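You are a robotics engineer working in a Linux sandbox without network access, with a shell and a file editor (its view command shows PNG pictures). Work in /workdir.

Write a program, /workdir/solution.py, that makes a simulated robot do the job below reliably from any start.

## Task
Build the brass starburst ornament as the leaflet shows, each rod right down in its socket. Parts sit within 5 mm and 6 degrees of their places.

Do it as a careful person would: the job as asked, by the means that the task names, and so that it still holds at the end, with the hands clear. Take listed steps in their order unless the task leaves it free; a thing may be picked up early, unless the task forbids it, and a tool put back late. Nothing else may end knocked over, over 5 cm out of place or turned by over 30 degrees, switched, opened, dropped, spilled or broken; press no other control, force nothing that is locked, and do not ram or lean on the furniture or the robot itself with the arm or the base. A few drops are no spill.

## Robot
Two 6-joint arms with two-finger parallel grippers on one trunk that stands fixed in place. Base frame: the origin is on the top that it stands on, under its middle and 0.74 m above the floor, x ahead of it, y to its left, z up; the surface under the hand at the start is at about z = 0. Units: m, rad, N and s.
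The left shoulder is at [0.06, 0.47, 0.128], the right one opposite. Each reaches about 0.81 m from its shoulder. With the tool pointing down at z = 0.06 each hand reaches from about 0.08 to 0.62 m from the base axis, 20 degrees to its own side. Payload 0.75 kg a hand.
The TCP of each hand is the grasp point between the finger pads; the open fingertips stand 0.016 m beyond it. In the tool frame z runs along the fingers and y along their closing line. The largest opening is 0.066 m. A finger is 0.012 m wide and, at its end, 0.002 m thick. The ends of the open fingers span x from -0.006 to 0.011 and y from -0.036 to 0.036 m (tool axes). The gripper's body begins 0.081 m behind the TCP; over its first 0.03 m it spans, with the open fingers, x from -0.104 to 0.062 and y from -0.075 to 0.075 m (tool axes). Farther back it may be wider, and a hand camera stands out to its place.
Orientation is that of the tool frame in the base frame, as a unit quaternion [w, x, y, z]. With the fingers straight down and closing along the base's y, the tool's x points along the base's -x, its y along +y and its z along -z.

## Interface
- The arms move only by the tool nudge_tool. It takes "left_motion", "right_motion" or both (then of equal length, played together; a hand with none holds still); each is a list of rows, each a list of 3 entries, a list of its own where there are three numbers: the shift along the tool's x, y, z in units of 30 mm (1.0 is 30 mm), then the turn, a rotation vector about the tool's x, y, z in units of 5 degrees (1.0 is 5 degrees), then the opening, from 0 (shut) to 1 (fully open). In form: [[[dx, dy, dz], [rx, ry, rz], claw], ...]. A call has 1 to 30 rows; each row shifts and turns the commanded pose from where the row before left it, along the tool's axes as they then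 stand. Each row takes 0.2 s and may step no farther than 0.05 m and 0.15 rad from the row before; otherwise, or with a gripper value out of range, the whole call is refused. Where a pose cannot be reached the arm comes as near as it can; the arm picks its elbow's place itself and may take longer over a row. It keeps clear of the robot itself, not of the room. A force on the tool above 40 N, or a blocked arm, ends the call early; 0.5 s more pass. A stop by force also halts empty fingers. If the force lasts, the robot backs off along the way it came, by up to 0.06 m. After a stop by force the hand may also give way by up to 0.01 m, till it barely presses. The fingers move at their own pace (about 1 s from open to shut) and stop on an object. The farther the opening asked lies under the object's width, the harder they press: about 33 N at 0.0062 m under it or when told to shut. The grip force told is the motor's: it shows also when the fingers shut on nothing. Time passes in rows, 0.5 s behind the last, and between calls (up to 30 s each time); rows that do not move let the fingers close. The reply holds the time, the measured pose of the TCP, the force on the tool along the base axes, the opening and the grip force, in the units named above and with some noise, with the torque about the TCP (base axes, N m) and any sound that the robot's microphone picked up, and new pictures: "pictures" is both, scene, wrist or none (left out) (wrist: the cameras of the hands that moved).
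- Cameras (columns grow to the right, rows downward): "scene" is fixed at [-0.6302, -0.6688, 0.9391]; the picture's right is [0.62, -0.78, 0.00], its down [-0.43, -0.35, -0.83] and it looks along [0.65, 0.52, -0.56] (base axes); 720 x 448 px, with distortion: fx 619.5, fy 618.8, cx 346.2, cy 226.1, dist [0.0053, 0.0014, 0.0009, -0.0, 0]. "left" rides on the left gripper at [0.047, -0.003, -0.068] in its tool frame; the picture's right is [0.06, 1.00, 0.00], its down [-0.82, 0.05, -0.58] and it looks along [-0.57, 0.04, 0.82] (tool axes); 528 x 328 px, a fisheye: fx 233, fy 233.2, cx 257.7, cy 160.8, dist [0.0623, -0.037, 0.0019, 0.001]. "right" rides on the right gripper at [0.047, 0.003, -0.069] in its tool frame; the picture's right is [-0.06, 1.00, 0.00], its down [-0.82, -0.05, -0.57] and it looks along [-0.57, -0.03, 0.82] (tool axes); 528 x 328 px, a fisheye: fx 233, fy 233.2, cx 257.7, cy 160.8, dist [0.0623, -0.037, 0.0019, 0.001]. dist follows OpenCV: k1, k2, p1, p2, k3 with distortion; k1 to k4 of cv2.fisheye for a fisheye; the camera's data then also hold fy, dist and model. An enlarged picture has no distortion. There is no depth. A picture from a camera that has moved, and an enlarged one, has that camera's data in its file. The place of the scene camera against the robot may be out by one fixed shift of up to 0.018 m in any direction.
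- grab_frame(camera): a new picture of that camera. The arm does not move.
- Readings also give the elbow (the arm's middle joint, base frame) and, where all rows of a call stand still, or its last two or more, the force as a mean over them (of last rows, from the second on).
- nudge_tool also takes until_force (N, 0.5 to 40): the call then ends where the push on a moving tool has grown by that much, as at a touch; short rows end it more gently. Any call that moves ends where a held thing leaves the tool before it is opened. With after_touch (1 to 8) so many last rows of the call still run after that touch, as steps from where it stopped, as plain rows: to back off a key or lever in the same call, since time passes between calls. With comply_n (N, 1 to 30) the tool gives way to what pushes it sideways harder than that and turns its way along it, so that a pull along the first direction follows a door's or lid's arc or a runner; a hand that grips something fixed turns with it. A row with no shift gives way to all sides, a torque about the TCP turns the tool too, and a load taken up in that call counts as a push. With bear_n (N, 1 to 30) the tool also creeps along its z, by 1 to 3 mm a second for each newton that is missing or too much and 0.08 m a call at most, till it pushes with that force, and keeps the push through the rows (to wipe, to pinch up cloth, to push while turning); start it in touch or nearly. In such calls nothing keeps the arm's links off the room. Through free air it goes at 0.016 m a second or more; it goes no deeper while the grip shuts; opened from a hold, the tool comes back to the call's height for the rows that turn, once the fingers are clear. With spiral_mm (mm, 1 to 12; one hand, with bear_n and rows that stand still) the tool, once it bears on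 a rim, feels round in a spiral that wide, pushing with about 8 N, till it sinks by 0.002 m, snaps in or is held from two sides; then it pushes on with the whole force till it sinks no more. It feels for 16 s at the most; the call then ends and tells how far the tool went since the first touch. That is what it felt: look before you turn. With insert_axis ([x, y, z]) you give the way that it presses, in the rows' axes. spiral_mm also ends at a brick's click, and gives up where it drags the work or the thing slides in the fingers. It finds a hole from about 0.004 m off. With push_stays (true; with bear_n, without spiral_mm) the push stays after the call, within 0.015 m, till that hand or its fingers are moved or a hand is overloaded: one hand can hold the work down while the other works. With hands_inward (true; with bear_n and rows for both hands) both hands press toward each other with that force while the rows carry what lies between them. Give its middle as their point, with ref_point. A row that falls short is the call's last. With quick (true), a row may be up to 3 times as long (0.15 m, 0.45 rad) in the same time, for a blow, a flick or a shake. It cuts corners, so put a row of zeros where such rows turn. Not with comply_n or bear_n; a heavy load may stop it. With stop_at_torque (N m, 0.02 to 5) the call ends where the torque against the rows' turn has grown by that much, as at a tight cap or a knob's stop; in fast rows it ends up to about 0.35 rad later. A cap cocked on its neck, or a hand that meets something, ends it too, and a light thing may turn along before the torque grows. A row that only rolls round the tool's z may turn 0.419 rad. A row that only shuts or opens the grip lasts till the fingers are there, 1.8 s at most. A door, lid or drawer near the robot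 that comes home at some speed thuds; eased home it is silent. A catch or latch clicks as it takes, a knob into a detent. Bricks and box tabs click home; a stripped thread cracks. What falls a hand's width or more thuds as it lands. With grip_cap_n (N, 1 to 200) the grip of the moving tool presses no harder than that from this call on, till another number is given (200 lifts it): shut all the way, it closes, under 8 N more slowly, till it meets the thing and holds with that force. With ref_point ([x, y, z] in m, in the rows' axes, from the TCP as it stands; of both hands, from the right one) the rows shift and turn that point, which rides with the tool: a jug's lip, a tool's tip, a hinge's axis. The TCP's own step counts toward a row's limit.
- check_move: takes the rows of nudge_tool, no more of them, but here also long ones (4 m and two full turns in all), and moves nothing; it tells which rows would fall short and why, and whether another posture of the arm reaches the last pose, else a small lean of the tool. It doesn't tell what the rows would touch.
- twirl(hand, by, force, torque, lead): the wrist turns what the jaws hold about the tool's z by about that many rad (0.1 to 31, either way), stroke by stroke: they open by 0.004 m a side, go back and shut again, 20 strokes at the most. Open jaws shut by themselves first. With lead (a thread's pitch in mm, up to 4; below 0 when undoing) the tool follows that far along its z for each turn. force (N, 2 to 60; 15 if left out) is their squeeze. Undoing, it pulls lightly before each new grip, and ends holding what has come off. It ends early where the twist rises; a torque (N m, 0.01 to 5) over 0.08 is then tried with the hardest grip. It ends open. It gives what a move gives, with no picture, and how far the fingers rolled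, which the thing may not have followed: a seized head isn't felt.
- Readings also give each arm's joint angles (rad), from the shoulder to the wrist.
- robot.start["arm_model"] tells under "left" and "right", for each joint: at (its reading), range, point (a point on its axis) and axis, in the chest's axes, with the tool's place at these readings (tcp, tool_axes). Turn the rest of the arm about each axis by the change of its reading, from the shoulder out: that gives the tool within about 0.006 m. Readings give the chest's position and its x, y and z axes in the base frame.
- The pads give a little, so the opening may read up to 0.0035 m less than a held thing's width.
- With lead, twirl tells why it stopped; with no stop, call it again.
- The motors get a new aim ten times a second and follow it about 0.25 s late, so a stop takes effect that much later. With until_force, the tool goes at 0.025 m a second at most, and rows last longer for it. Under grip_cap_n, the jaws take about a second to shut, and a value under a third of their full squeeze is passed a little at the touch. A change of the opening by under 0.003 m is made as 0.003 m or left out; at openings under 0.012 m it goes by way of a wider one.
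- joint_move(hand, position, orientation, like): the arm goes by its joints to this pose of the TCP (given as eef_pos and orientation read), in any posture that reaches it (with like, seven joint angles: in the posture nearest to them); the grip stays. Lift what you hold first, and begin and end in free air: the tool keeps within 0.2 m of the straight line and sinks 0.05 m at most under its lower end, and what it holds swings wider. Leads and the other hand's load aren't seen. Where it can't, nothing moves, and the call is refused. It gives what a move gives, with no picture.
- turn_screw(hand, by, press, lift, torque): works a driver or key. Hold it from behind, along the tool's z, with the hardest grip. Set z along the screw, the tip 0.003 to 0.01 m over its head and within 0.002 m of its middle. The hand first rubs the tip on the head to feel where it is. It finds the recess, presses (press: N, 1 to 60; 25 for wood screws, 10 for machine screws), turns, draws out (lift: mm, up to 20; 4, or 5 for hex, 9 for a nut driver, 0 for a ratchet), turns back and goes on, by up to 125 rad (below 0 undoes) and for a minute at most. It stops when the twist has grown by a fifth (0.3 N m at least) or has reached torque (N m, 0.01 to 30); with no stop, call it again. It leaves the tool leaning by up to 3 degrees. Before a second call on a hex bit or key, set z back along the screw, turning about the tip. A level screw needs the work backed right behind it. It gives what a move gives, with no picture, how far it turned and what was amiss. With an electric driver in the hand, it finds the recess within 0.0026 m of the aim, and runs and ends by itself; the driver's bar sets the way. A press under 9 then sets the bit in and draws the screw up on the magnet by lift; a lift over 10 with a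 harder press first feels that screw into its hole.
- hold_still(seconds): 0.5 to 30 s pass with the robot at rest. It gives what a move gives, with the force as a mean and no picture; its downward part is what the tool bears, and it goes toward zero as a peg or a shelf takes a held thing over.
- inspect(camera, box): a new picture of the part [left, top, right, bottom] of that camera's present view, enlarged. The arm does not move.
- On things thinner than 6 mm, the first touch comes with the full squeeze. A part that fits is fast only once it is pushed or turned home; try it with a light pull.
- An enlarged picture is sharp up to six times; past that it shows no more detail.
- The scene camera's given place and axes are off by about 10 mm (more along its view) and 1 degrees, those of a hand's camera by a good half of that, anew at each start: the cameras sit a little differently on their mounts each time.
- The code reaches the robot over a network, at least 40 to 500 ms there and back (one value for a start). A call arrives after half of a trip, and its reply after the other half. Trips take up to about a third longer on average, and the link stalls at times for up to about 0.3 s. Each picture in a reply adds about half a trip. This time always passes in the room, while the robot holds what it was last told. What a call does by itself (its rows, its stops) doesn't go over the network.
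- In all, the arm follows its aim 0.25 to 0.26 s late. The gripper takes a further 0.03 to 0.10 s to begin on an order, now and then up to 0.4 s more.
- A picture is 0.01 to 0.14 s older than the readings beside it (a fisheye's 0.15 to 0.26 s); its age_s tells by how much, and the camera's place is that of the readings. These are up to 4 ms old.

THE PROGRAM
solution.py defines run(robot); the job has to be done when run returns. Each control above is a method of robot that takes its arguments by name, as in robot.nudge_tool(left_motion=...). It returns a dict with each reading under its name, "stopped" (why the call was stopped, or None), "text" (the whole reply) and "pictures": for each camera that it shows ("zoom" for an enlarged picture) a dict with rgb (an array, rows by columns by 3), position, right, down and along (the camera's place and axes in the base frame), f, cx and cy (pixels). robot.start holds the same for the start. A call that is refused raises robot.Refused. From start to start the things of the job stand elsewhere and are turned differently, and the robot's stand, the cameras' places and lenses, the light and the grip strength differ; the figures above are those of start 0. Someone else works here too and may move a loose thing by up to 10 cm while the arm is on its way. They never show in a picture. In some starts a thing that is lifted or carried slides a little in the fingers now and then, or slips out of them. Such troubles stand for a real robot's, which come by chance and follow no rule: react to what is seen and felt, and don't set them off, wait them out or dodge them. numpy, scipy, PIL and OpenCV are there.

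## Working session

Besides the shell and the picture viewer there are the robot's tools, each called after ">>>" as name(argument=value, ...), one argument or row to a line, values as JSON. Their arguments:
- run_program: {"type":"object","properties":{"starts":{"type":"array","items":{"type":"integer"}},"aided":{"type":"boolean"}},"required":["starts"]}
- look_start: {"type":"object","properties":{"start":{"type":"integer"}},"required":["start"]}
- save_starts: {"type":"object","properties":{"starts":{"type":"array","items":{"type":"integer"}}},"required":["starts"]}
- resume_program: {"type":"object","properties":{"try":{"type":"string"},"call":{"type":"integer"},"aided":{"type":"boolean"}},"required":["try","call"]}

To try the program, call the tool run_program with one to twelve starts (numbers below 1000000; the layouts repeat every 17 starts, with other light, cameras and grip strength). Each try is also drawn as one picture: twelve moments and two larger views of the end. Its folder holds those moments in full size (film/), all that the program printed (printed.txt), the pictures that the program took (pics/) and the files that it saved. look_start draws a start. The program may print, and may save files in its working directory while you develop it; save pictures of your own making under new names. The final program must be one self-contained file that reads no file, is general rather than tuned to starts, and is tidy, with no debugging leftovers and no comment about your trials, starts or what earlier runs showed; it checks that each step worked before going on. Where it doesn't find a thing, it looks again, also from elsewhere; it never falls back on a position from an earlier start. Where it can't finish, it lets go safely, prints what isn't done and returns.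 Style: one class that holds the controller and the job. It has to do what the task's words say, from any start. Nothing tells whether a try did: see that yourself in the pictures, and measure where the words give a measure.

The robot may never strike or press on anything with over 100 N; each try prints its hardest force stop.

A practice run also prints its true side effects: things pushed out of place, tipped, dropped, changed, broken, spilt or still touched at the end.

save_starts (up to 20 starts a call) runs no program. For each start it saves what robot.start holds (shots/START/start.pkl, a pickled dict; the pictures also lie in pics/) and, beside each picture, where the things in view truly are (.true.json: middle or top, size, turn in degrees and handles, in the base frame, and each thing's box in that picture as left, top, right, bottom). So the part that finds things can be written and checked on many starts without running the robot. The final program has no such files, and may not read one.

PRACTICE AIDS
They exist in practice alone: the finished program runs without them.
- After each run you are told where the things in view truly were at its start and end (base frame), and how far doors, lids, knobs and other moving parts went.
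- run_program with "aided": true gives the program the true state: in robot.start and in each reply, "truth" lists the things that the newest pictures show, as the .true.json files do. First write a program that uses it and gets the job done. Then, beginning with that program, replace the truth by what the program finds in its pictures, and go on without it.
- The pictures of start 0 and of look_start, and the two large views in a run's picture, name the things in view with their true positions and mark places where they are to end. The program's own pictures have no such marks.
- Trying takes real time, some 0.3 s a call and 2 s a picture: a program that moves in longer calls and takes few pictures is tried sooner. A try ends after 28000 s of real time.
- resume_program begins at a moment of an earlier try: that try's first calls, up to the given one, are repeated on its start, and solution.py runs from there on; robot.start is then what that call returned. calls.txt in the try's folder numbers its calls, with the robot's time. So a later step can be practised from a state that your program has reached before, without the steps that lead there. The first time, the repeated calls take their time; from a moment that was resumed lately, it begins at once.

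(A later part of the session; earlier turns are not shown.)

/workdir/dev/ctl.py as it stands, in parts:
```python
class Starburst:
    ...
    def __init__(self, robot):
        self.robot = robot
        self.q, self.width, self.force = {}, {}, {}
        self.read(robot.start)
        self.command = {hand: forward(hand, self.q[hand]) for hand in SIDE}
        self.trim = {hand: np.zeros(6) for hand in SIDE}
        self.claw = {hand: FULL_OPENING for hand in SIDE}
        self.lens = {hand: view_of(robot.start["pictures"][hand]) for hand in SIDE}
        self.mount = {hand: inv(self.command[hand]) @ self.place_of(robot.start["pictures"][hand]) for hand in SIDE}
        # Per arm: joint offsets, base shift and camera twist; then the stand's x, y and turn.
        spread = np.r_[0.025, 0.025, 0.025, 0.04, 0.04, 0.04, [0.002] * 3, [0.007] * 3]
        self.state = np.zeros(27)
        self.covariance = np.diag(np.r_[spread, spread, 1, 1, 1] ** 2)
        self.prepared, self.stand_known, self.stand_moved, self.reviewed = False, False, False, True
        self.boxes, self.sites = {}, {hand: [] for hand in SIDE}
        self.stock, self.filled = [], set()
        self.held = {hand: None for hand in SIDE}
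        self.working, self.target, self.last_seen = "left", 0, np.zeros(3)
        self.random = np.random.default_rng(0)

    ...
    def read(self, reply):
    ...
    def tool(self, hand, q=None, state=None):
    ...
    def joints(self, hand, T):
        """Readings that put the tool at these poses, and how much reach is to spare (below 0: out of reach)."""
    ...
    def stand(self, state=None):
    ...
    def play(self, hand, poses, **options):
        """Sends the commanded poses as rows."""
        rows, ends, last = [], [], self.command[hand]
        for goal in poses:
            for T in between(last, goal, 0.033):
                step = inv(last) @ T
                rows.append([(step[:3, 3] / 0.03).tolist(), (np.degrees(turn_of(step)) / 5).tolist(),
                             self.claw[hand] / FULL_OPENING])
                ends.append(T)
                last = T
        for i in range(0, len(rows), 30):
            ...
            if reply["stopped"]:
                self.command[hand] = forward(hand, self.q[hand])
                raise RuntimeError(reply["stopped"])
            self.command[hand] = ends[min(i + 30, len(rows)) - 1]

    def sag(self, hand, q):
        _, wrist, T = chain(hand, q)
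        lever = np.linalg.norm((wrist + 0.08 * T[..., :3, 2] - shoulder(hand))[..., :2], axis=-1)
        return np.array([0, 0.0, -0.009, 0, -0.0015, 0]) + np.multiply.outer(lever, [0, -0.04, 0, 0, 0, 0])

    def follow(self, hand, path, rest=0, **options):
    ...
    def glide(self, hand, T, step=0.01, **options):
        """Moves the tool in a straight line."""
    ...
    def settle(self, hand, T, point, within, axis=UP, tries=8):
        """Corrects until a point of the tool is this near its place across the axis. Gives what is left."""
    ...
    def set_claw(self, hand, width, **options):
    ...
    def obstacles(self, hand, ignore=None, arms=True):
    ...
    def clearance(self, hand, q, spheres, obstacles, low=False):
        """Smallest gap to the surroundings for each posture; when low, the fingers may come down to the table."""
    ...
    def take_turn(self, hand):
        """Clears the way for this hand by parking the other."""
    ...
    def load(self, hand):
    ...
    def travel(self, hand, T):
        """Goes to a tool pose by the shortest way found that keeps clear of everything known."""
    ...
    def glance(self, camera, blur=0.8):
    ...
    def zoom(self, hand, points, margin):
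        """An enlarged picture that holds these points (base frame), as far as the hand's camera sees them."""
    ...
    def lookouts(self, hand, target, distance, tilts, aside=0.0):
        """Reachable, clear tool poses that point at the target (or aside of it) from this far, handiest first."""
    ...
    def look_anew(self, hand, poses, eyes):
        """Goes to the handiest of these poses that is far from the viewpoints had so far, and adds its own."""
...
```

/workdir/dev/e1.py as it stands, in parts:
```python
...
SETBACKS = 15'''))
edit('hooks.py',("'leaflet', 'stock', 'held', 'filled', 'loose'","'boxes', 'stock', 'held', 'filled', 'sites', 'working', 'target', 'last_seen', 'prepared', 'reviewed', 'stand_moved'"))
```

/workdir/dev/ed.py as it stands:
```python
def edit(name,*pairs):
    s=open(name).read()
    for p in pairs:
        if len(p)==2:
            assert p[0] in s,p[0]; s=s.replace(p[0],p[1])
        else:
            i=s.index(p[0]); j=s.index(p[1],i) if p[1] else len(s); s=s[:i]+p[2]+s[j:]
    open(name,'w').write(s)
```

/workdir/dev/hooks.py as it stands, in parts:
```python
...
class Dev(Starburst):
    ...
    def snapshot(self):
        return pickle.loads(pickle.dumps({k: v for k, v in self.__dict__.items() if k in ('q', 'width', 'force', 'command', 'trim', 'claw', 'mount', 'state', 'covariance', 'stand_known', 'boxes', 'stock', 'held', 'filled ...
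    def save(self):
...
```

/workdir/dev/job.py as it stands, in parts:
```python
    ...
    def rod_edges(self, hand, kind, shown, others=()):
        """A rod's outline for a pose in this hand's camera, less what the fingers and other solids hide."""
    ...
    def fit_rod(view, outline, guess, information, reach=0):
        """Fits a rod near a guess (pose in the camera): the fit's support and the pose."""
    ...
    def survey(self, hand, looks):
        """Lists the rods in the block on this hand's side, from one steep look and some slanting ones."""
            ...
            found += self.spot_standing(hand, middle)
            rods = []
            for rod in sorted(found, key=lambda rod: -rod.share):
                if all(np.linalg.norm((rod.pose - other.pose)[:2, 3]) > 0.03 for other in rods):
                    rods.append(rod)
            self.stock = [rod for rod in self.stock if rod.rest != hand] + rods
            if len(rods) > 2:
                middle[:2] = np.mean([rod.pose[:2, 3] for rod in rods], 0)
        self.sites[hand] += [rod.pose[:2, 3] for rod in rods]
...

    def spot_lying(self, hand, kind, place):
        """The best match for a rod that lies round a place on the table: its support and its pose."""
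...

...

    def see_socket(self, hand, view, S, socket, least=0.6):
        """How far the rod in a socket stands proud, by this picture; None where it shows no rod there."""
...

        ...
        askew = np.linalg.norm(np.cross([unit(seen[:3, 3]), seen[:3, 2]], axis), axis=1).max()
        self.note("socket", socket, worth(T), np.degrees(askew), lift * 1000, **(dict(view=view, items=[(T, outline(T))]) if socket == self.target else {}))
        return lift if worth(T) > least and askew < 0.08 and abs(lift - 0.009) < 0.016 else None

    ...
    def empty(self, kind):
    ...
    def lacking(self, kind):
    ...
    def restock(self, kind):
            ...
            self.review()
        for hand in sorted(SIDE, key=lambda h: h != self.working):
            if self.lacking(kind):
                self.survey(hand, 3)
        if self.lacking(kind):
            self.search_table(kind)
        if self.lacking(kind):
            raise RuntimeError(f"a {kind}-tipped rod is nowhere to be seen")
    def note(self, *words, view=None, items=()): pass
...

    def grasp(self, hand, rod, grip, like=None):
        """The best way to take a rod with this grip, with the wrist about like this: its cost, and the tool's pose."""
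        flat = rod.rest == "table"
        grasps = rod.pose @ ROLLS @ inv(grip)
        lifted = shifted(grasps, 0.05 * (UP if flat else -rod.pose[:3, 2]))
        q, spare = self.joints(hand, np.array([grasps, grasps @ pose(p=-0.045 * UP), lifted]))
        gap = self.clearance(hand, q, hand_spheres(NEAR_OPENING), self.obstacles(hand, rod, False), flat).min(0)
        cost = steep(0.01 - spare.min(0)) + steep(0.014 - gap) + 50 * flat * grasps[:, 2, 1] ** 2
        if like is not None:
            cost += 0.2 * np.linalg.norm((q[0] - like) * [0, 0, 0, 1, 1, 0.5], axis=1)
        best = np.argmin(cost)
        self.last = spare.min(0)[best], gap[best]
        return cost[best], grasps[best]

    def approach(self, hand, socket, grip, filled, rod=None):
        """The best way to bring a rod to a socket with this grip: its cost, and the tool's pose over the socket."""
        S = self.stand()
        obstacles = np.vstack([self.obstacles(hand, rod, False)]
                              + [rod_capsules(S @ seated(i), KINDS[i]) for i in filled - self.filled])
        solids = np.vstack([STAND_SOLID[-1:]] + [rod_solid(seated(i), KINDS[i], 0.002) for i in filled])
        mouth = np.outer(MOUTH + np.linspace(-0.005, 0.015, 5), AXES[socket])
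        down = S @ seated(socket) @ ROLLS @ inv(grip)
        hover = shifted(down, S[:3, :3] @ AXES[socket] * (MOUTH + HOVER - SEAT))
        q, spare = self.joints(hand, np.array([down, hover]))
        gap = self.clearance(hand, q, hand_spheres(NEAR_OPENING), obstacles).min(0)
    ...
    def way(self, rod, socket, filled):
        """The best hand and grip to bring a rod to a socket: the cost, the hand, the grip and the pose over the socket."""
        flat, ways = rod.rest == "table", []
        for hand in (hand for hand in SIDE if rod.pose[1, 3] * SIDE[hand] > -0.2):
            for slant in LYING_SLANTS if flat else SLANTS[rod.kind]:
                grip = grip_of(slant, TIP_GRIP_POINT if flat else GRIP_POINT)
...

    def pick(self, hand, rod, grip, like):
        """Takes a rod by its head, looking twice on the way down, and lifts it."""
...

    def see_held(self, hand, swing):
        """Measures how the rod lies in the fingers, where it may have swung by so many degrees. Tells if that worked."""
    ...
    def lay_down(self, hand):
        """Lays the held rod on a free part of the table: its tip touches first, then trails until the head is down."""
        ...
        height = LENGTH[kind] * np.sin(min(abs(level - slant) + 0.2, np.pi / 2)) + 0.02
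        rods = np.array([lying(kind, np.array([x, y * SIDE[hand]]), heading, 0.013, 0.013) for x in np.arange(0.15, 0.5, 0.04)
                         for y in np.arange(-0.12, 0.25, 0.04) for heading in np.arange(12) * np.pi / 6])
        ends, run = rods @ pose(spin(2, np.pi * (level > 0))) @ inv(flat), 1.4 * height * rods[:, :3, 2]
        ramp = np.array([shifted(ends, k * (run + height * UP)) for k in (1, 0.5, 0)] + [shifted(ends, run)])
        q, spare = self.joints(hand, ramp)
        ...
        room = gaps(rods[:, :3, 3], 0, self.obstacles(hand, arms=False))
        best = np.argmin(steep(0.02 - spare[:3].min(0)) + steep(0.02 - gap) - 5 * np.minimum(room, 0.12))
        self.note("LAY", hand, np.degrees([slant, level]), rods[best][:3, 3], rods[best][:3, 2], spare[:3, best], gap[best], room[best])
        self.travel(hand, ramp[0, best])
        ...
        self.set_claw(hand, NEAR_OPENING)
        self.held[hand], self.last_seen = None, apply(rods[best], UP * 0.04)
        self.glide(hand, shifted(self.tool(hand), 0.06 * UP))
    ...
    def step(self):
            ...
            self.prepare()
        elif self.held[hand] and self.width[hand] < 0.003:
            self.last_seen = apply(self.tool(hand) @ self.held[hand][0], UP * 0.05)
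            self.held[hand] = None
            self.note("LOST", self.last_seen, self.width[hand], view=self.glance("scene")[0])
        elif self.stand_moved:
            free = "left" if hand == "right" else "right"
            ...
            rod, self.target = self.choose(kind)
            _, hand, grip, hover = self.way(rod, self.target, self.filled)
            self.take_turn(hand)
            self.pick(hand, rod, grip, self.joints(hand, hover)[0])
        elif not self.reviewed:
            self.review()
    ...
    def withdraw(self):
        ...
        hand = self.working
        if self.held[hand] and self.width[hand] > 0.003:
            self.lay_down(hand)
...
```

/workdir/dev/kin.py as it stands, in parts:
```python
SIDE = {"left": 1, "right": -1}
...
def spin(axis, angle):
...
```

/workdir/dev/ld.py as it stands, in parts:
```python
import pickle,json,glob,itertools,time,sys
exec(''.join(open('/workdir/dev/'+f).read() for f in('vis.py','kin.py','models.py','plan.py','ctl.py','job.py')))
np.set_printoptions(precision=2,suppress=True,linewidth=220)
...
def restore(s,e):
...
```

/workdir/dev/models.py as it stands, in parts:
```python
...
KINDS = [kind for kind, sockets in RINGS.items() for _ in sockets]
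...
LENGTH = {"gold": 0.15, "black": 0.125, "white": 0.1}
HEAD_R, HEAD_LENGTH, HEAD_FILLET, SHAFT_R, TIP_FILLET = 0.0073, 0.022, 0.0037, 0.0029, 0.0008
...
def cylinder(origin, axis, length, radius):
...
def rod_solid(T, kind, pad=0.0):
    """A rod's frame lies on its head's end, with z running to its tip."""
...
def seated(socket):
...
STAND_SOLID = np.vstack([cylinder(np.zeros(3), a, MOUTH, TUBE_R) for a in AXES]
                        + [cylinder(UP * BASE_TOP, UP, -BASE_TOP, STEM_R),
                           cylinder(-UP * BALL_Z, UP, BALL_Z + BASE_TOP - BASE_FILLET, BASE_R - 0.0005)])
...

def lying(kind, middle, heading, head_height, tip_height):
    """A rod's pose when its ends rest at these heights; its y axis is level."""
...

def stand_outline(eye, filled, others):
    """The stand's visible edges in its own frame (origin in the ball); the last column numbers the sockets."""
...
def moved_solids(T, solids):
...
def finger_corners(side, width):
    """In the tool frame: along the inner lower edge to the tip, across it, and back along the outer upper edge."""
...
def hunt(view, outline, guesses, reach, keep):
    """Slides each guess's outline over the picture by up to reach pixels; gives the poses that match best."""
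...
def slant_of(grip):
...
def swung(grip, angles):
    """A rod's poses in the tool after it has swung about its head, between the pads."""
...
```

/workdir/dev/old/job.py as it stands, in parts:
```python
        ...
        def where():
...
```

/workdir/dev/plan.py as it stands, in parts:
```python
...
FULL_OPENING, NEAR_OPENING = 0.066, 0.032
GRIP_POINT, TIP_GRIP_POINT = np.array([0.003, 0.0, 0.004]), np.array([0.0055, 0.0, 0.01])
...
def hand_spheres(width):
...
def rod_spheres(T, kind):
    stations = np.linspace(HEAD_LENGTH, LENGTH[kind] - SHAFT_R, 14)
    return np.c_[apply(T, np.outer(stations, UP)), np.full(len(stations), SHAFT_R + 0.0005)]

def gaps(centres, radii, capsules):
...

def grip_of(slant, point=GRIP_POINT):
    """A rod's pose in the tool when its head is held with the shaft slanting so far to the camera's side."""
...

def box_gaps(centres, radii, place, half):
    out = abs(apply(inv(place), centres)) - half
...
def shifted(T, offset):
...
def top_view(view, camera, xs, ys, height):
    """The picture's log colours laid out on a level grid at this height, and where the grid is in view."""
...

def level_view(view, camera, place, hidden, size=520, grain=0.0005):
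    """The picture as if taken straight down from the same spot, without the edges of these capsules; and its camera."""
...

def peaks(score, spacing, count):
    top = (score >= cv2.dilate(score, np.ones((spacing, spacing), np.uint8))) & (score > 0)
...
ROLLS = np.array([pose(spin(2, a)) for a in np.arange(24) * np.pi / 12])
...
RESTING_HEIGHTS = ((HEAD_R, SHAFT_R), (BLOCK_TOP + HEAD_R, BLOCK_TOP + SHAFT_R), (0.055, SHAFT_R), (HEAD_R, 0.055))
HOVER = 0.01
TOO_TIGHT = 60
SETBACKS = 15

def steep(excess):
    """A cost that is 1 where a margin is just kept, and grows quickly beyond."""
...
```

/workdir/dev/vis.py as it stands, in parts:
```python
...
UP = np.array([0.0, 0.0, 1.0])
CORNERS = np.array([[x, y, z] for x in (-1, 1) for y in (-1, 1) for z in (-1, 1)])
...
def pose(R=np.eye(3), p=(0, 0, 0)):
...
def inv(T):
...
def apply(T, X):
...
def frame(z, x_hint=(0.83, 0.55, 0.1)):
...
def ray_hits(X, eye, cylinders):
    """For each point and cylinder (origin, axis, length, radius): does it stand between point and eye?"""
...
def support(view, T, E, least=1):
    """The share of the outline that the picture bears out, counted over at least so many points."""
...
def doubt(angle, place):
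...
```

View /workdir/dev/v.png

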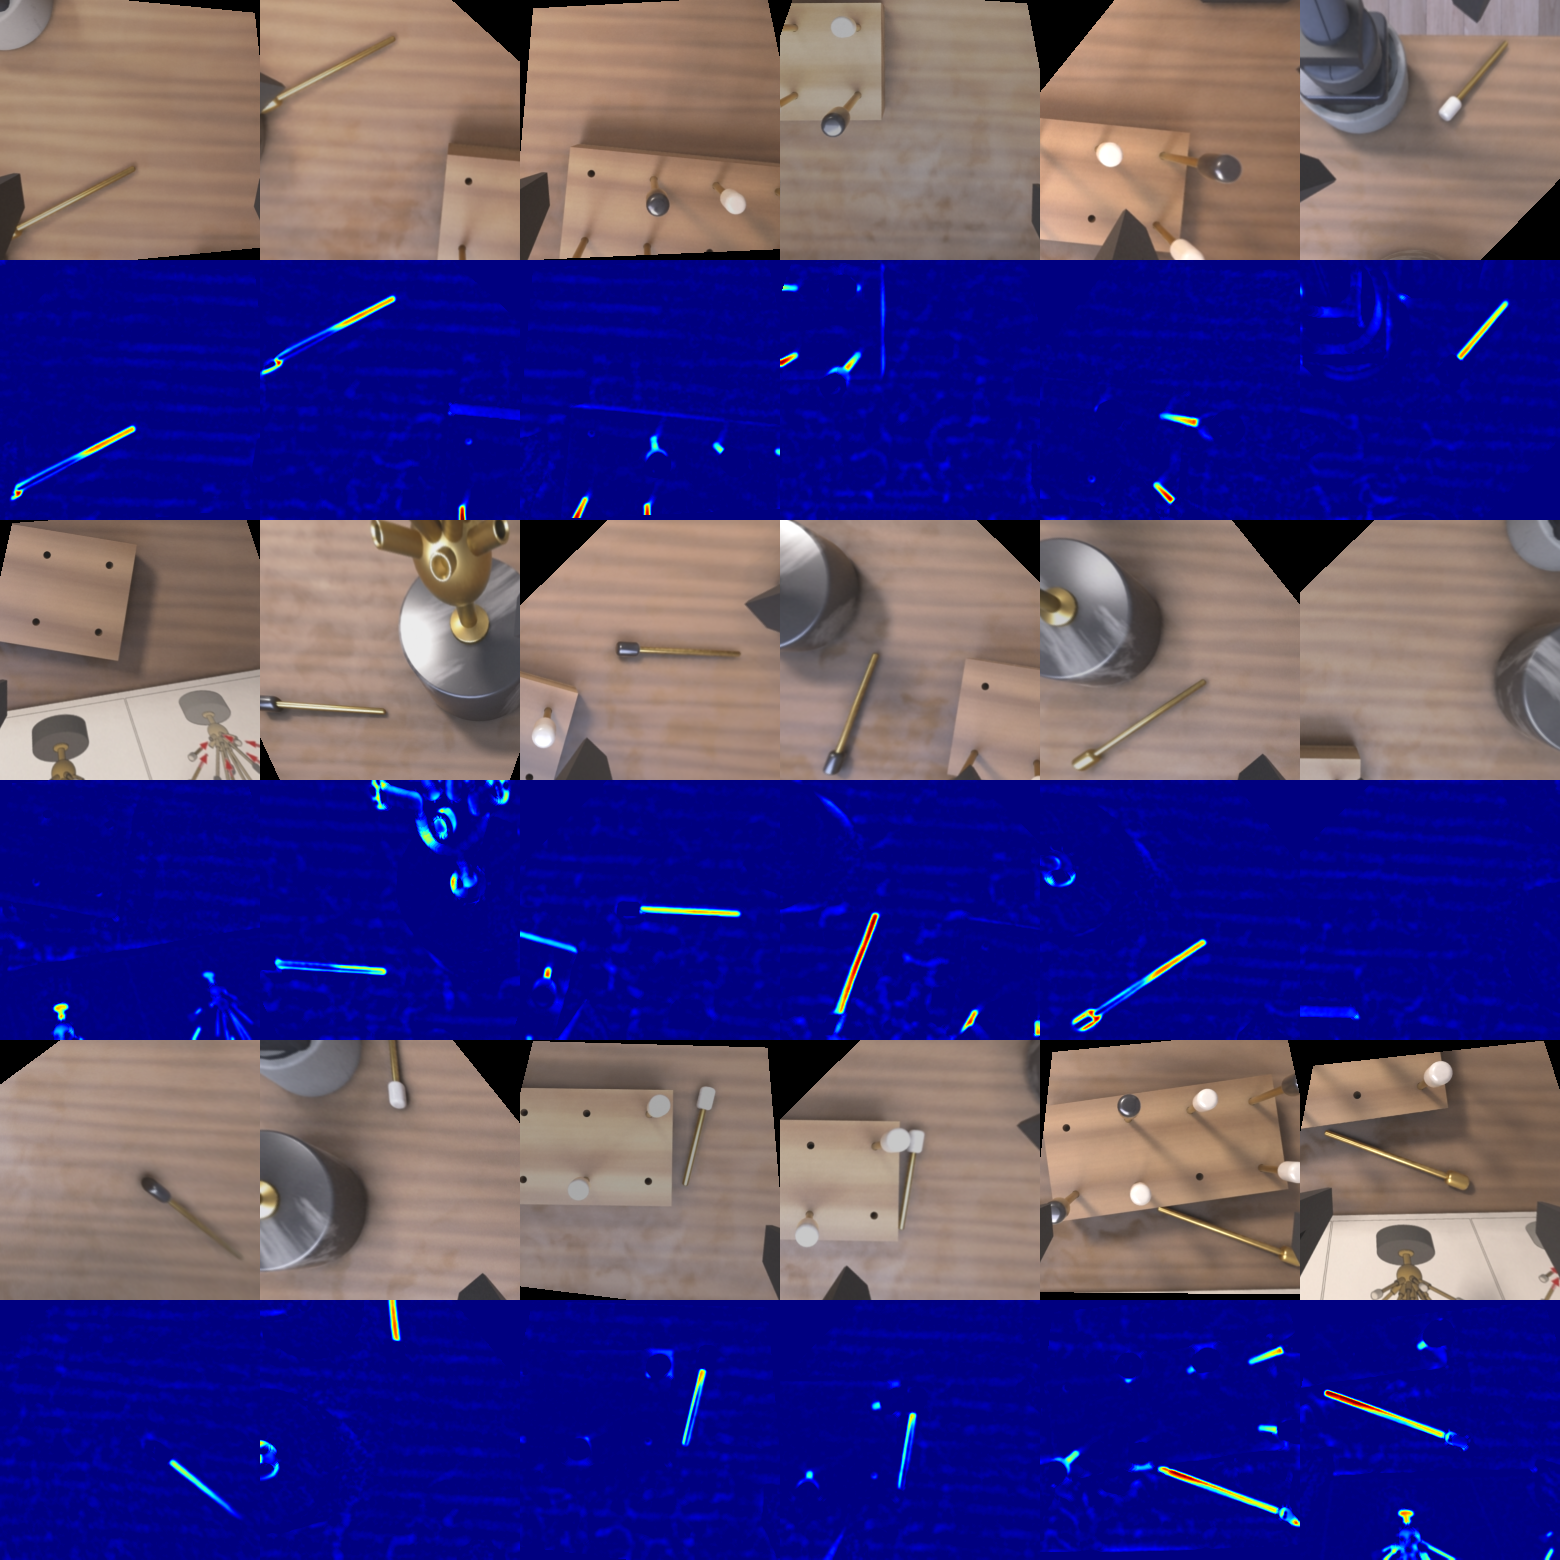

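```bash
cd /workdir/dev && python3 - <<'E'
from ed import edit
edit('plan.py',
('def level_view(','def peaks(','''def streaks(view, camera, place, solids, boxes):
    """Thin yellow streaks on the table round a place, where these things hide nothing: middle and heading of each."""
    steps = np.arange(-0.14, 0.14, 0.001)
    colours, valid = top_view(view, camera, place[0] + steps, place[1] + steps, 0.005)
    yellow = cv2.GaussianBlur(colours[..., 1] - colours[..., 2], (0, 0), 1)
    ridge = cv2.morphologyEx(yellow, cv2.MORPH_TOPHAT, cv2.getStructuringElement(cv2.MORPH_ELLIPSE, (13, 13)))
    X = np.stack([*np.meshgrid(place[0] + steps, place[1] + steps, indexing="ij"), np.full(valid.shape, 0.005)], -1)
    for row, points in zip(valid, X):
        row &= ~ray_hits(points, camera[:3, 3], solids).any(1)
    for box in boxes:
        valid &= box_gaps(X, 0, *box) > -0.008
    ridge = np.float32(np.minimum(ridge, 0.3) * valid * (X[..., 0] < 0.6))
    headings, t, scores = np.radians(np.arange(0, 180, 2)), np.arange(-32, 33), []
    for heading in headings:
        line = np.zeros((65, 65), np.float32)
        np.add.at(line, tuple(np.round(32 + np.outer([np.cos(heading), np.sin(heading)], t)).astype(int)), 1 / 65)
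        scores.append(cv2.filter2D(ridge, -1, line, borderType=cv2.BORDER_CONSTANT))
    strength, direction = np.max(scores, 0), np.argmax(scores, 0)
    return [(X[i, j], headings[direction[i, j]]) for i, j in peaks(strength - 0.085, 81, 3)]

'''),
('''    stations = np.linspace(HEAD_LENGTH, LENGTH[kind] - SHAFT_R, 14)
    return np.c_[apply(T, np.outer(stations, UP)), np.full(len(stations), SHAFT_R + 0.0005)]
''','''    stations = np.r_[0.006, 0.016, np.linspace(0.026, LENGTH[kind] - SHAFT_R, 13)]
    return np.c_[apply(T, np.outer(stations, UP)), np.where(stations < HEAD_LENGTH, HEAD_R, SHAFT_R) + 0.0005]
'''),
('def grip_of(','def box_gaps','''def grip_of(slant, point=GRIP_POINT, station=HEAD_LENGTH / 2):
    """A rod's pose in the tool when it is held so far from its head's end, slanting so far to the camera's side."""
    R = spin(1, np.radians(slant))
    return pose(R, point - R[:, 2] * station)

def girth(grip):
    """How thick the rod is where the fingers take it."""
    return 2 * (HEAD_R if apply(inv(grip), TIP_GRIP_POINT)[2] < HEAD_LENGTH else SHAFT_R)

def opening_for(rod, grip):
    return girth(grip) + 0.008 if rod.rest == "table" else NEAR_OPENING

'''),
('TOO_TIGHT = 60','AWKWARD, TOO_TIGHT, HOPELESS = 25, 60, 150'))
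edit('models.py',('def lying(','def stand_outline(','''def lying(kind, middle, heading):
    """A rod's pose when it lies flat on the table, its x axis pointing down."""
    R = spin(2, heading) @ spin(1, np.pi / 2 + (HEAD_R - SHAFT_R) / LENGTH[kind])
    return pose(R, np.r_[middle[:2] - R[:2, 2] * LENGTH[kind] / 2, HEAD_R])

'''))
edit('ctl.py',
('''            self.command[hand] = ends[min(i + 30, len(rows)) - 1]
''','''            self.command[hand] = ends[min(i + 30, len(rows)) - 1]
            if self.has_lost(hand):
                raise RuntimeError("the rod slipped out of the fingers")

    def has_lost(self, hand):
        return self.held[hand] is not None and self.width[hand] < 0.002
'''),
('self.working, self.target, self.last_seen = "left", 0, np.zeros(3)','self.working, self.target, self.fallen = "left", 0, None'))
edit('hooks.py',("'last_seen'","'fallen'"))
edit('job.py',
('''            rods = []
            for rod in sorted(found, key=lambda rod: -rod.share):
                if all(np.linalg.norm((rod.pose - other.pose)[:2, 3]) > 0.03 for other in rods):
                    rods.append(rod)
''','''            rods = []
            for rod in sorted(found, key=lambda rod: -rod.share):
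                sights = sum(np.linalg.norm((rod.pose - other.pose)[:3, 3]) < 0.01 for other in found)
                new = all(np.linalg.norm((rod.pose - other.pose)[:2, 3]) > 0.03 for other in rods)
                if new and (rod.share > 0.8 or sights > 1 or not look):
                    rods.append(rod)
'''),
('    def spot_lying(','    def see_socket(','''    def known_solids(self):
        S = self.stand()
        hub = cylinder(S[:3, 3] - 0.055 * UP, UP, 0.105, 0.045)
        return [hub, moved_solids(S, STAND_SOLID[-1:])] + [rod_solid(rod.pose, rod.kind, 0.004) for rod in self.stock] + [
            rod_solid(S @ seated(i), KINDS[i], 0.006) for i in self.filled]

    def scan_table(self, place, distance, tilts, eyes):
        """Looks down at a place with a hand that can get there. Gives that hand, its picture and the streaks in it."""
        for hand in sorted(SIDE, key=lambda h: -place[1] * SIDE[h] - 0.1 * (h == self.working)):
            self.claw[hand] = FULL_OPENING
            poses = self.lookouts(hand, place, distance, tilts, 0.17 * distance)
            if len(poses) and place[1] * SIDE[hand] > -0.15:
                self.take_turn(hand)
                self.look_anew(hand, poses, eyes)
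                view = self.zoom(hand, place + CORNERS * [0.12, 0.12, 0], 0)
                leaflet = [box for name, box in self.boxes.items() if name == "leaflet"]
                self.note("scan", hand, place, streaks(view, self.camera(hand), place, np.vstack(self.known_solids()), leaflet), view=view)
                return hand, view, streaks(view, self.camera(hand), place, np.vstack(self.known_solids()), leaflet)
        return None, None, []

    def fit_lying(self, hand, view, kind, middle, heading):
        """The best fit of a rod whose shaft makes this streak, flat or propped up: its support and its pose."""
        camera, length = self.camera(hand), LENGTH[kind]
        eye, guesses = camera[:3, 3], []
        for sense in (1, -1):
            along = sense * spin(2, heading)[:, 0]
            for station in np.arange(0.03, length - 0.01, 0.004):
                for heights in RESTING_HEIGHTS:
                    head, tip = [eye + (middle + along * s - eye) * (eye[2] - z) / eye[2]
                                 for s, z in zip((-station, length - station), heights)]
                    guesses.append(inv(camera) @ pose(frame(tip - head), head))
        outline = self.rod_edges(hand, kind, length, self.known_solids())

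        def worth(T):
            E = outline(T)
            head = E[:, 2] <= HEAD_LENGTH
            return 0.6 * support(view, T, E[head], 60) + 0.4 * support(view, T, E[~head], 60)

        starts = hunt(view, outline, guesses, 0.004 * view["f"] / guesses[0][2, 3], 10)
        T = max((self.fit_rod(view, outline, T, doubt(3, 0.005))[1] for T in starts), key=worth)
        self.note("lying", hand, worth(T), apply(camera @ T, np.outer([0.011, length], UP)).ravel() * 1000, view=view, items=[(T, outline(T))])
        return worth(T), camera @ T

    def examine(self, kind, place):
        """Looks at a streak from close by and from several sides. Takes it into the stock if it is a rod."""
        eyes, fits = [], []
        for tilts in ((0, 15, 30), (0, 15, 30), (15, 30, 45), (15, 30, 45)):
            hand, view, found = self.scan_table(place, 0.21, tilts, eyes)
            found = [streak for streak in found if np.linalg.norm(streak[0] - place) < 0.08]
            if not found and len(eyes) > len(fits) + 1:
                break
            for middle, heading in found[:1]:
                fits.append(self.fit_lying(hand, view, kind, middle, heading))
                place = apply(fits[-1][1], UP * LENGTH[kind] * 0.4) * [1, 1, 0] if fits[-1][0] > 0.55 else middle
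            if fits and fits[-1][0] > 0.75:
                break
        score, T = max(fits, key=lambda f: f[0], default=(0, None))
        if score > 0.6:
            ends = apply(T, np.outer([0, LENGTH[kind]], UP))
            if ends[:, 2].max() < 0.02:
                T = lying(kind, ends.mean(0), np.arctan2(T[1, 2], T[0, 2]))
            self.stock.append(Rod(kind=kind, pose=pose(frame(T[:3, 2], -UP), T[:3, 3]), shown=LENGTH[kind], rest="table", share=1))

    def search_table(self, kind, centre, radius, tilts):
        """Looks for a fallen rod, outward from a place."""
        places = [np.array([x, y, 0]) for x in np.arange(0, 0.6, 0.13) for y in np.arange(-0.52, 0.5, 0.13)]
        places = sorted(places + [centre * [1, 1, 0]], key=lambda place: np.linalg.norm((place - centre)[:2]))
        examined = []
        for place in (place for place in places if np.linalg.norm((place - centre)[:2]) < radius):
            for middle, _ in self.scan_table(place, 0.26, tilts, [])[2]:
                if all(np.linalg.norm(middle - other) > 0.04 for other in examined):
                    examined.append(middle)
                    self.examine(kind, middle)
                if not self.lacking(kind):
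                    return

'''),
('''        for hand in sorted(SIDE, key=lambda h: h != self.working):
            if self.lacking(kind):
                self.survey(hand, 3)
        if self.lacking(kind):
            self.search_table(kind)
''','''        if self.lacking(kind) and self.fallen is not None:
            self.search_table(kind, self.fallen, 0.3, (0, 15, 30))
        for hand in sorted(SIDE, key=lambda h: h != self.working):
            if self.lacking(kind):
                self.survey(hand, 3)
        if self.lacking(kind):
            self.search_table(kind, self.stand()[:3, 3], 1, self.random.choice([15, 25, 35, 45], 2))
'''),
('    def grasp(','    def approach(','''    def grasp(self, hand, rod, grip, like=None):
        """The best way to take a rod with this grip, with the wrist about like this: its cost, and the tool's pose."""
        flat, opening = rod.rest == "table", opening_for(rod, grip)
        grasps, cost = rod.pose @ ROLLS @ inv(grip), np.zeros(len(ROLLS))
        if flat:
            # The fingertips stop at the surface under the rod, and have to reach past its axis.
            station = apply(inv(grip), TIP_GRIP_POINT)[2]
            floor = apply(rod.pose, UP * station)[2] - np.interp(station, (HEAD_LENGTH, rod.shown), (HEAD_R, SHAFT_R))
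            tips = np.vstack([finger_corners(side, opening)[1:4] for side in (1, -1)])
            lowest = (grasps[:, 2, :3] @ tips.T).min(1) + grasps[:, 2, 3]
            back = np.maximum(floor - 0.0003 - lowest, 0) / np.maximum(-grasps[:, 2, 2], 0.01)
            grasps = shifted(grasps, -back[:, None] * grasps[:, :3, 2])
            cost = 3 * steep(8 * (back - 0.0036)) + 1000 * back
        lifted = shifted(grasps, 0.05 * (UP if flat else -rod.pose[:3, 2]))
        q, spare = self.joints(hand, np.array([grasps, grasps @ pose(p=-0.045 * UP), lifted]))
        gap = self.clearance(hand, q, hand_spheres(opening), self.obstacles(hand, rod, False), flat).min(0)
        cost += steep(0.01 - spare.min(0)) + 1000 * (spare.min(0) < 0) + steep(0.014 - gap)
        if like is not None:
            cost += 0.2 * np.linalg.norm((q[0] - like) * [0, 0, 0, 1, 1, 0.5], axis=1)
        best = np.argmin(cost)
        self.last = spare.min(0)[best], gap[best], best * 15, back[best] if flat else 0
        return cost[best], grasps[best]

'''),
('''        for hand in (hand for hand in SIDE if rod.pose[1, 3] * SIDE[hand] > -0.2):
''','''        for hand in hands_for(rod):
'''),
('    def pick(','    def see_held(','''    def pick(self, hand, rod, grip, like=None):
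        """Takes a rod, looking twice on the way down, and lifts it."""
        flat, opening = rod.rest == "table", opening_for(rod, grip)
        cost, grasp = self.grasp(hand, rod, grip, like)
        self.note("PICK", hand, rod.kind, rod.rest, rod.pose[:3, 3], np.degrees(slant_of(grip)), girth(grip), cost, *self.last)
        self.take_turn(hand)
        if cost < HOPELESS:
            self.claw[hand] = opening
            self.travel(hand, grasp @ pose(p=-0.045 * UP))
        self.stock = [other for other in self.stock if other is not rod]
        self.fallen, self.reviewed = apply(rod.pose, UP * 0.05) if flat else None, False
        if cost >= HOPELESS:
            raise RuntimeError("there is no room to take the rod")
        seen, grip = rod.pose, inv(grasp) @ rod.pose
        try:
            for back, reach in ((0.012, 170), (0.004 * flat, 20)):
                view = self.zoom(hand, apply(seen, np.outer([0, rod.shown], UP)), 42 if reach > 20 else 28)
                outline, camera = self.rod_edges(hand, rod.kind, rod.shown), self.camera(hand)
                score, T = self.fit_rod(view, outline, inv(camera) @ seen, doubt(1.2, 0.004), reach)
                self.note("pick", score, ((camera @ T)[:3, 3] - seen[:3, 3]) * 1000, np.degrees((camera @ T)[:3, 2] - seen[:3, 2]), view=view, items=[(T, outline(T))])
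                seen = camera @ T
                if score < 0.5 or abs(seen[2, 3] - rod.pose[2, 3]) > (0.02 if flat else 0.012):
                    raise RuntimeError("the rod is not where it was")
                grasp = pose(frame(seen[:3, 2], rod.pose[:3, 0]), seen[:3, 3]) @ inv(grip)
                self.glide(hand, grasp @ pose(p=-back * UP))
            self.settle(hand, grasp @ pose(p=-back * UP), GRIP_POINT, 0.0007, tries=4 if flat else 8)
            if flat:
                self.glide(hand, grasp @ pose(p=0.0007 * UP), 0.002)
            self.note("left", (apply(inv(self.tool(hand)), grasp[:3, 3])) * 1000, self.force[hand])
            self.set_claw(hand, 0.0)
            self.note("width", self.width[hand], self.force[hand])
            if not -0.004 < self.width[hand] - girth(grip) < 0.0025:
                raise RuntimeError("the fingers missed the rod")
        except RuntimeError:
            self.claw[hand] = opening
            self.glide(hand, grasp @ pose(p=-0.045 * UP), 0.004)
            raise
        self.held[hand], self.fallen = (swung(inv(self.tool(hand)) @ seen, 0), rod.kind), None
        self.glide(hand, shifted(self.tool(hand), 0.05 * (UP if flat else -seen[:3, 2])), 0.005)

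    def move_to_open(self, rod):
        """Takes a rod that lies awkwardly by whatever part the fingers can get at, and lays it where there is room."""
        holds = [(hand, grip_of(slant, TIP_GRIP_POINT, station)) for hand in hands_for(rod)
                 for slant in (-118, -104, -90, -76, -62, 66, 78, 90, 104, 118)
                 for station in (HEAD_LENGTH / 2, *np.arange(0.034, rod.shown - 0.02, 0.012))]
        hand, grip = min(holds, key=lambda hold: self.grasp(hold[0], rod, hold[1])[0])
        self.pick(hand, rod, grip)
        self.lay_down(hand)

'''),
('''        rods = np.array([lying(kind, np.array([x, y * SIDE[hand]]), heading, 0.013, 0.013) for x in np.arange(0.15, 0.5, 0.04)
                         for y in np.arange(-0.12, 0.25, 0.04) for heading in np.arange(12) * np.pi / 6])
        ends, run = rods @ pose(spin(2, np.pi * (level > 0))) @ inv(flat), 1.4 * height * rods[:, :3, 2]
''','''        rods = np.array([lying(kind, np.array([x, y * SIDE[hand]]), heading) for x in np.arange(0.12, 0.5, 0.04)
                         for y in np.arange(-0.12, 0.25, 0.04) for heading in np.arange(12) * np.pi / 6])
        ends = shifted(rods @ pose(spin(2, np.pi * (level > 0))) @ inv(flat), 0.005 * UP)
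        run = 1.4 * height * rods[:, :3, 2] * [1, 1, 0]
'''),
('''        best = np.argmin(steep(0.02 - spare[:3].min(0)) + steep(0.02 - gap) - 5 * np.minimum(room, 0.12))
''','''        cost = steep(0.02 - spare[:3].min(0)) + steep(0.02 - gap) - 10 * np.minimum(room, 0.12)
        best = min(np.argsort(cost)[:120:4], key=lambda i: cost[i] + min(self.way(
            Rod(kind=kind, pose=rods[i], shown=LENGTH[kind], rest="table"), self.target, self.filled)[0], TOO_TIGHT))
'''),
('self.held[hand], self.last_seen = None, apply(rods[best], UP * 0.04)','self.held[hand], self.fallen = None, apply(rods[best], UP * 0.05)'),
('''        elif self.held[hand] and self.width[hand] < 0.003:
            self.last_seen = apply(self.tool(hand) @ self.held[hand][0], UP * 0.05)
            self.held[hand] = None
            self.note("LOST", self.last_seen, self.width[hand], view=self.glance("scene")[0])
''','''        elif self.has_lost(hand):
            self.held[hand], self.fallen = None, apply(self.tool(hand) @ self.held[hand][0], UP * 0.05)
            self.note("LOST", self.fallen, self.width[hand], view=self.glance("scene")[0])
'''),
('''            _, hand, grip, hover = self.way(rod, self.target, self.filled)
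            self.take_turn(hand)
            self.pick(hand, rod, grip, self.joints(hand, hover)[0])
''','''            cost, hand, grip, hover = self.way(rod, self.target, self.filled)
            if rod.rest == "table" and cost > AWKWARD:
                self.move_to_open(rod)
                raise RuntimeError("a fallen rod had to be moved into the open first")
            self.pick(hand, rod, grip, self.joints(hand, hover)[0])
            self.see_held(hand, 0)
'''),
('if self.held[hand] and self.width[hand] > 0.003:','if self.held[hand] and not self.has_lost(hand):'),
('''        self.note("socket", socket, worth(T), np.degrees(askew), lift * 1000, **(dict(view=view, items=[(T, outline(T))]) if socket == self.target else {}))
''','''        socket == self.target and self.note("socket", socket, worth(T), np.degrees(askew), lift * 1000, view=view, items=[(T, outline(T))])
'''))
edit('plan.py',('def box_gaps','''def hands_for(rod):
    return [hand for hand in SIDE if rod.pose[1, 3] * SIDE[hand] > -0.2]

def box_gaps'''),('SETBACKS = 15','SETBACKS = 20'))
E
cat > t.py <<'E'
exec(open('/workdir/dev/ld.py').read())
for run in ('014_start5','014_start1','014_start7','014_start16'):
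    s,L=load(run); out=[]; s.note=lambda *w,**k: None; print(run); neg=0
    for n,e in L.items():
        if e['words'][0]!='lying': continue
        v=restore(s,e); hand=e['words'][1]; place=e['words'][2]; kind=next(k for k in LENGTH if s.empty(k))
        t0=time.time(); f=streaks(v,s.camera(hand),place,np.vstack(s.known_solids()),[s.boxes['leaflet']])
        if not f: neg+=1
        for m,h in f:
            sc,T=s.fit_lying(hand,v,kind,m,h); print(' ',n,kind,m[:2],round(np.degrees(h)),'old %.2f new %.2f'%(e['words'][3],sc),(apply(T,np.outer([0.011,LENGTH[kind]],UP)).ravel()*1000).round(),'%.1fs'%(time.time()-t0))
    print(' none',neg)
E
python3 t.py
```

```text
014_start5
  35 gold [0.18 0.11] 116 old 0.40 new 0.37 [232.  10.   8. 168. 134.   3.] 1.0s
  37 gold [0.18 0.1 ] 116 old 0.52 new 0.41 [231.  10.   7. 168. 134.   3.] 1.1s
  50 gold [ 0.33 -0.29] 0 old 0.50 new 0.50 [ 240. -290.    3.  378. -291.   -9.] 1.0s
  70 gold [ 0.27 -0.45] 90 old 0.52 new 0.51 [ 270. -342.    3.  272. -481.   -2.] 1.0s
  73 gold [-0.05 -0.37] 90 old 0.56 new 0.58 [ -53. -430.   15.  -53. -291.   14.] 1.0s
  73 gold [-0.05 -0.56] 90 old 0.56 new 0.57 [ -53. -518.   12.  -52. -657.   10.] 1.5s
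  74 gold [ 0.28 -0.44] 90 old 0.36 new 0.48 [ 265. -533.   60.  270. -398.   27.] 1.0s
  74 gold [ 0.36 -0.61] 0 old 0.36 new 0.28 [ 393. -616.   10.  259. -617.   48.] 1.6s
  78 gold [0.19 0.09] 122 old 0.22 new 0.20 [247. -20.  54. 183.  96.  12.] 0.9s
  79 gold [0.2  0.07] 118 old 0.49 new 0.40 [233.   3.  11. 167. 126.   7.] 1.0s
  80 gold [0.18 0.1 ] 118 old 0.43 new 0.40 [233.   7.  11. 168. 129.   6.] 1.0s
  83 gold [0.18 0.11] 116 old 0.54 new 0.51 [232.  11.   8. 167. 134.   3.] 1.0s
  83 gold [0.23 0.03] 120 old 0.54 new 0.40 [173. 124.   6. 235.   1.  -1.] 1.6s
  85 gold [0.18 0.11] 114 old 0.79 new 0.80 [232.  10.   5. 168. 134.   3.] 1.0s
  85 gold [0.23 0.03] 120 old 0.79 new 0.81 [232.   9.   5. 165. 132.  -2.] 1.6s
  86 gold [0.18 0.1 ] 116 old 0.69 new 0.69 [231.  10.   6. 167. 133.   3.] 1.0s
 none 45
014_start1
  38 black [0.32 0.12] 158 old 0.75 new 0.76 [395.  93.   7. 288. 132.   4.] 0.9s
  38 black [0.32 0.12] 160 old 0.75 new 0.75 [395.  93.   6. 288. 131.   3.] 1.3s
  38 black [0.32 0.12] 158 old 0.75 new 0.77 [395.  93.   7. 288. 133.   5.] 1.8s
  39 black [0.32 0.12] 162 old 0.86 new 0.86 [393.  93.   8. 286. 131.  -1.] 0.9s
  39 black [0.32 0.12] 160 old 0.86 new 0.86 [393.  93.   7. 286. 131.   0.] 1.3s
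  39 black [0.32 0.12] 162 old 0.86 new 0.86 [393.  93.   7. 286. 131.  -0.] 1.8s
  54 black [0.02 0.11] 148 old 0.81 new 0.80 [ 86.  71.   7. -12. 130.  -0.] 0.9s
  54 black [0.02 0.11] 148 old 0.81 new 0.80 [ 86.  71.   7. -12. 130.  -0.] 1.3s
  54 black [0.03 0.11] 148 old 0.81 new 0.80 [ 86.  71.   7. -12. 130.  -0.] 1.8s
  55 black [0.02 0.11] 146 old 0.77 new 0.78 [ 85.  70.   6. -12. 130.   1.] 0.9s
  55 black [0.02 0.11] 146 old 0.77 new 0.78 [ 85.  70.   6. -12. 129.   1.] 1.3s
  55 black [0.02 0.11] 148 old 0.77 new 0.78 [ 85.  70.   6. -12. 129.   0.] 1.8s
  109 black [ 0.27 -0.07] 86 old 0.61 new 0.61 [ 266. -159.    1.  272.  -45.   -4.] 0.8s
  110 black [ 0.27 -0.08] 88 old 0.68 new 0.68 [ 266. -152.   -0.  271.  -38.   -2.] 0.9s
  110 black [ 0.3  -0.24] 74 old 0.68 new 0.60 [ 310. -191.    7.  280. -301.    3.] 1.3s
  125 black [ 0.26 -0.08] 90 old 0.84 new 0.85 [ 265. -151.    7.  264.  -37.    1.] 0.9s
  126 black [ 0.26 -0.08] 90 old 0.70 new 0.70 [ 265. -149.   -1.  264.  -35.   -2.] 0.9s
  126 black [ 0.3  -0.23] 72 old 0.70 new 0.58 [ 310. -192.   14.  280. -302.   13.] 1.4s
  177 white [-0.01  0.12] 136 old 0.69 new 0.93 [ 33.  91.  36. -29. 137.  -9.] 0.8s
  178 white [-0.01  0.13] 140 old 0.99 new 0.98 [ 25.  93.   7. -43. 151.   0.] 0.8s
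 none 5
014_start7
  28 gold [0.23 0.07] 124 old 0.74 new 0.73 [293. -17.   5. 214.  97.  -1.] 1.0s
  29 gold [0.23 0.07] 124 old 0.81 new 0.81 [292. -17.   5. 213.  97.  -1.] 1.0s
  70 black [0.44 0.07] 50 old 0.94 new 0.94 [407.  23.   6. 479. 112.   1.] 0.9s
  71 black [0.44 0.06] 50 old 0.96 new 0.96 [407.  23.   4. 478. 111.  -1.] 0.9s
  128 white [0.01 0.08] 6 old 0.96 new 0.96 [ 54.  89.  11. -34.  78.   4.] 0.8s
  129 white [0.   0.08] 6 old 0.98 new 0.98 [ 54.  88.  10. -34.  77.   4.] 0.8s
  144 white [0.   0.08] 8 old 0.97 new 0.97 [ 53.  92.  10. -35.  79.   4.] 0.8s
  145 white [0.   0.08] 6 old 0.95 new 0.95 [ 52.  91.   8. -36.  79.   3.] 0.8s
  194 white [ 0.27 -0.18] 166 old 0.73 new 0.70 [ 230. -164.    6.  316. -184.   -1.] 0.8s
  195 white [ 0.27 -0.18] 166 old 0.73 new 0.71 [ 230. -164.    7.  316. -184.    1.] 0.8s
  213 white [ 0.29 -0.19] 170 old 0.80 new 0.80 [ 242. -178.    7.  329. -192.   -1.] 0.8s
  214 white [ 0.29 -0.19] 170 old 0.67 new 0.38 [ 242. -179.    7.  329. -192.   -1.] 0.8s
 none 6
014_start16
  30 gold [0.37 0.37] 70 old 0.66 new 0.66 [405. 458.  15. 355. 332.  44.] 1.0s
  31 gold [0.37 0.36] 70 old 0.76 new 0.75 [407. 461.   7. 361. 331.   0.] 1.0s
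  31 gold [0.37 0.36] 70 old 0.76 new 0.75 [407. 461.   7. 361. 330.  -1.] 1.6s
  31 gold [0.37 0.36] 70 old 0.76 new 0.75 [407. 461.   7. 361. 330.  -0.] 2.2s
 none 0
```

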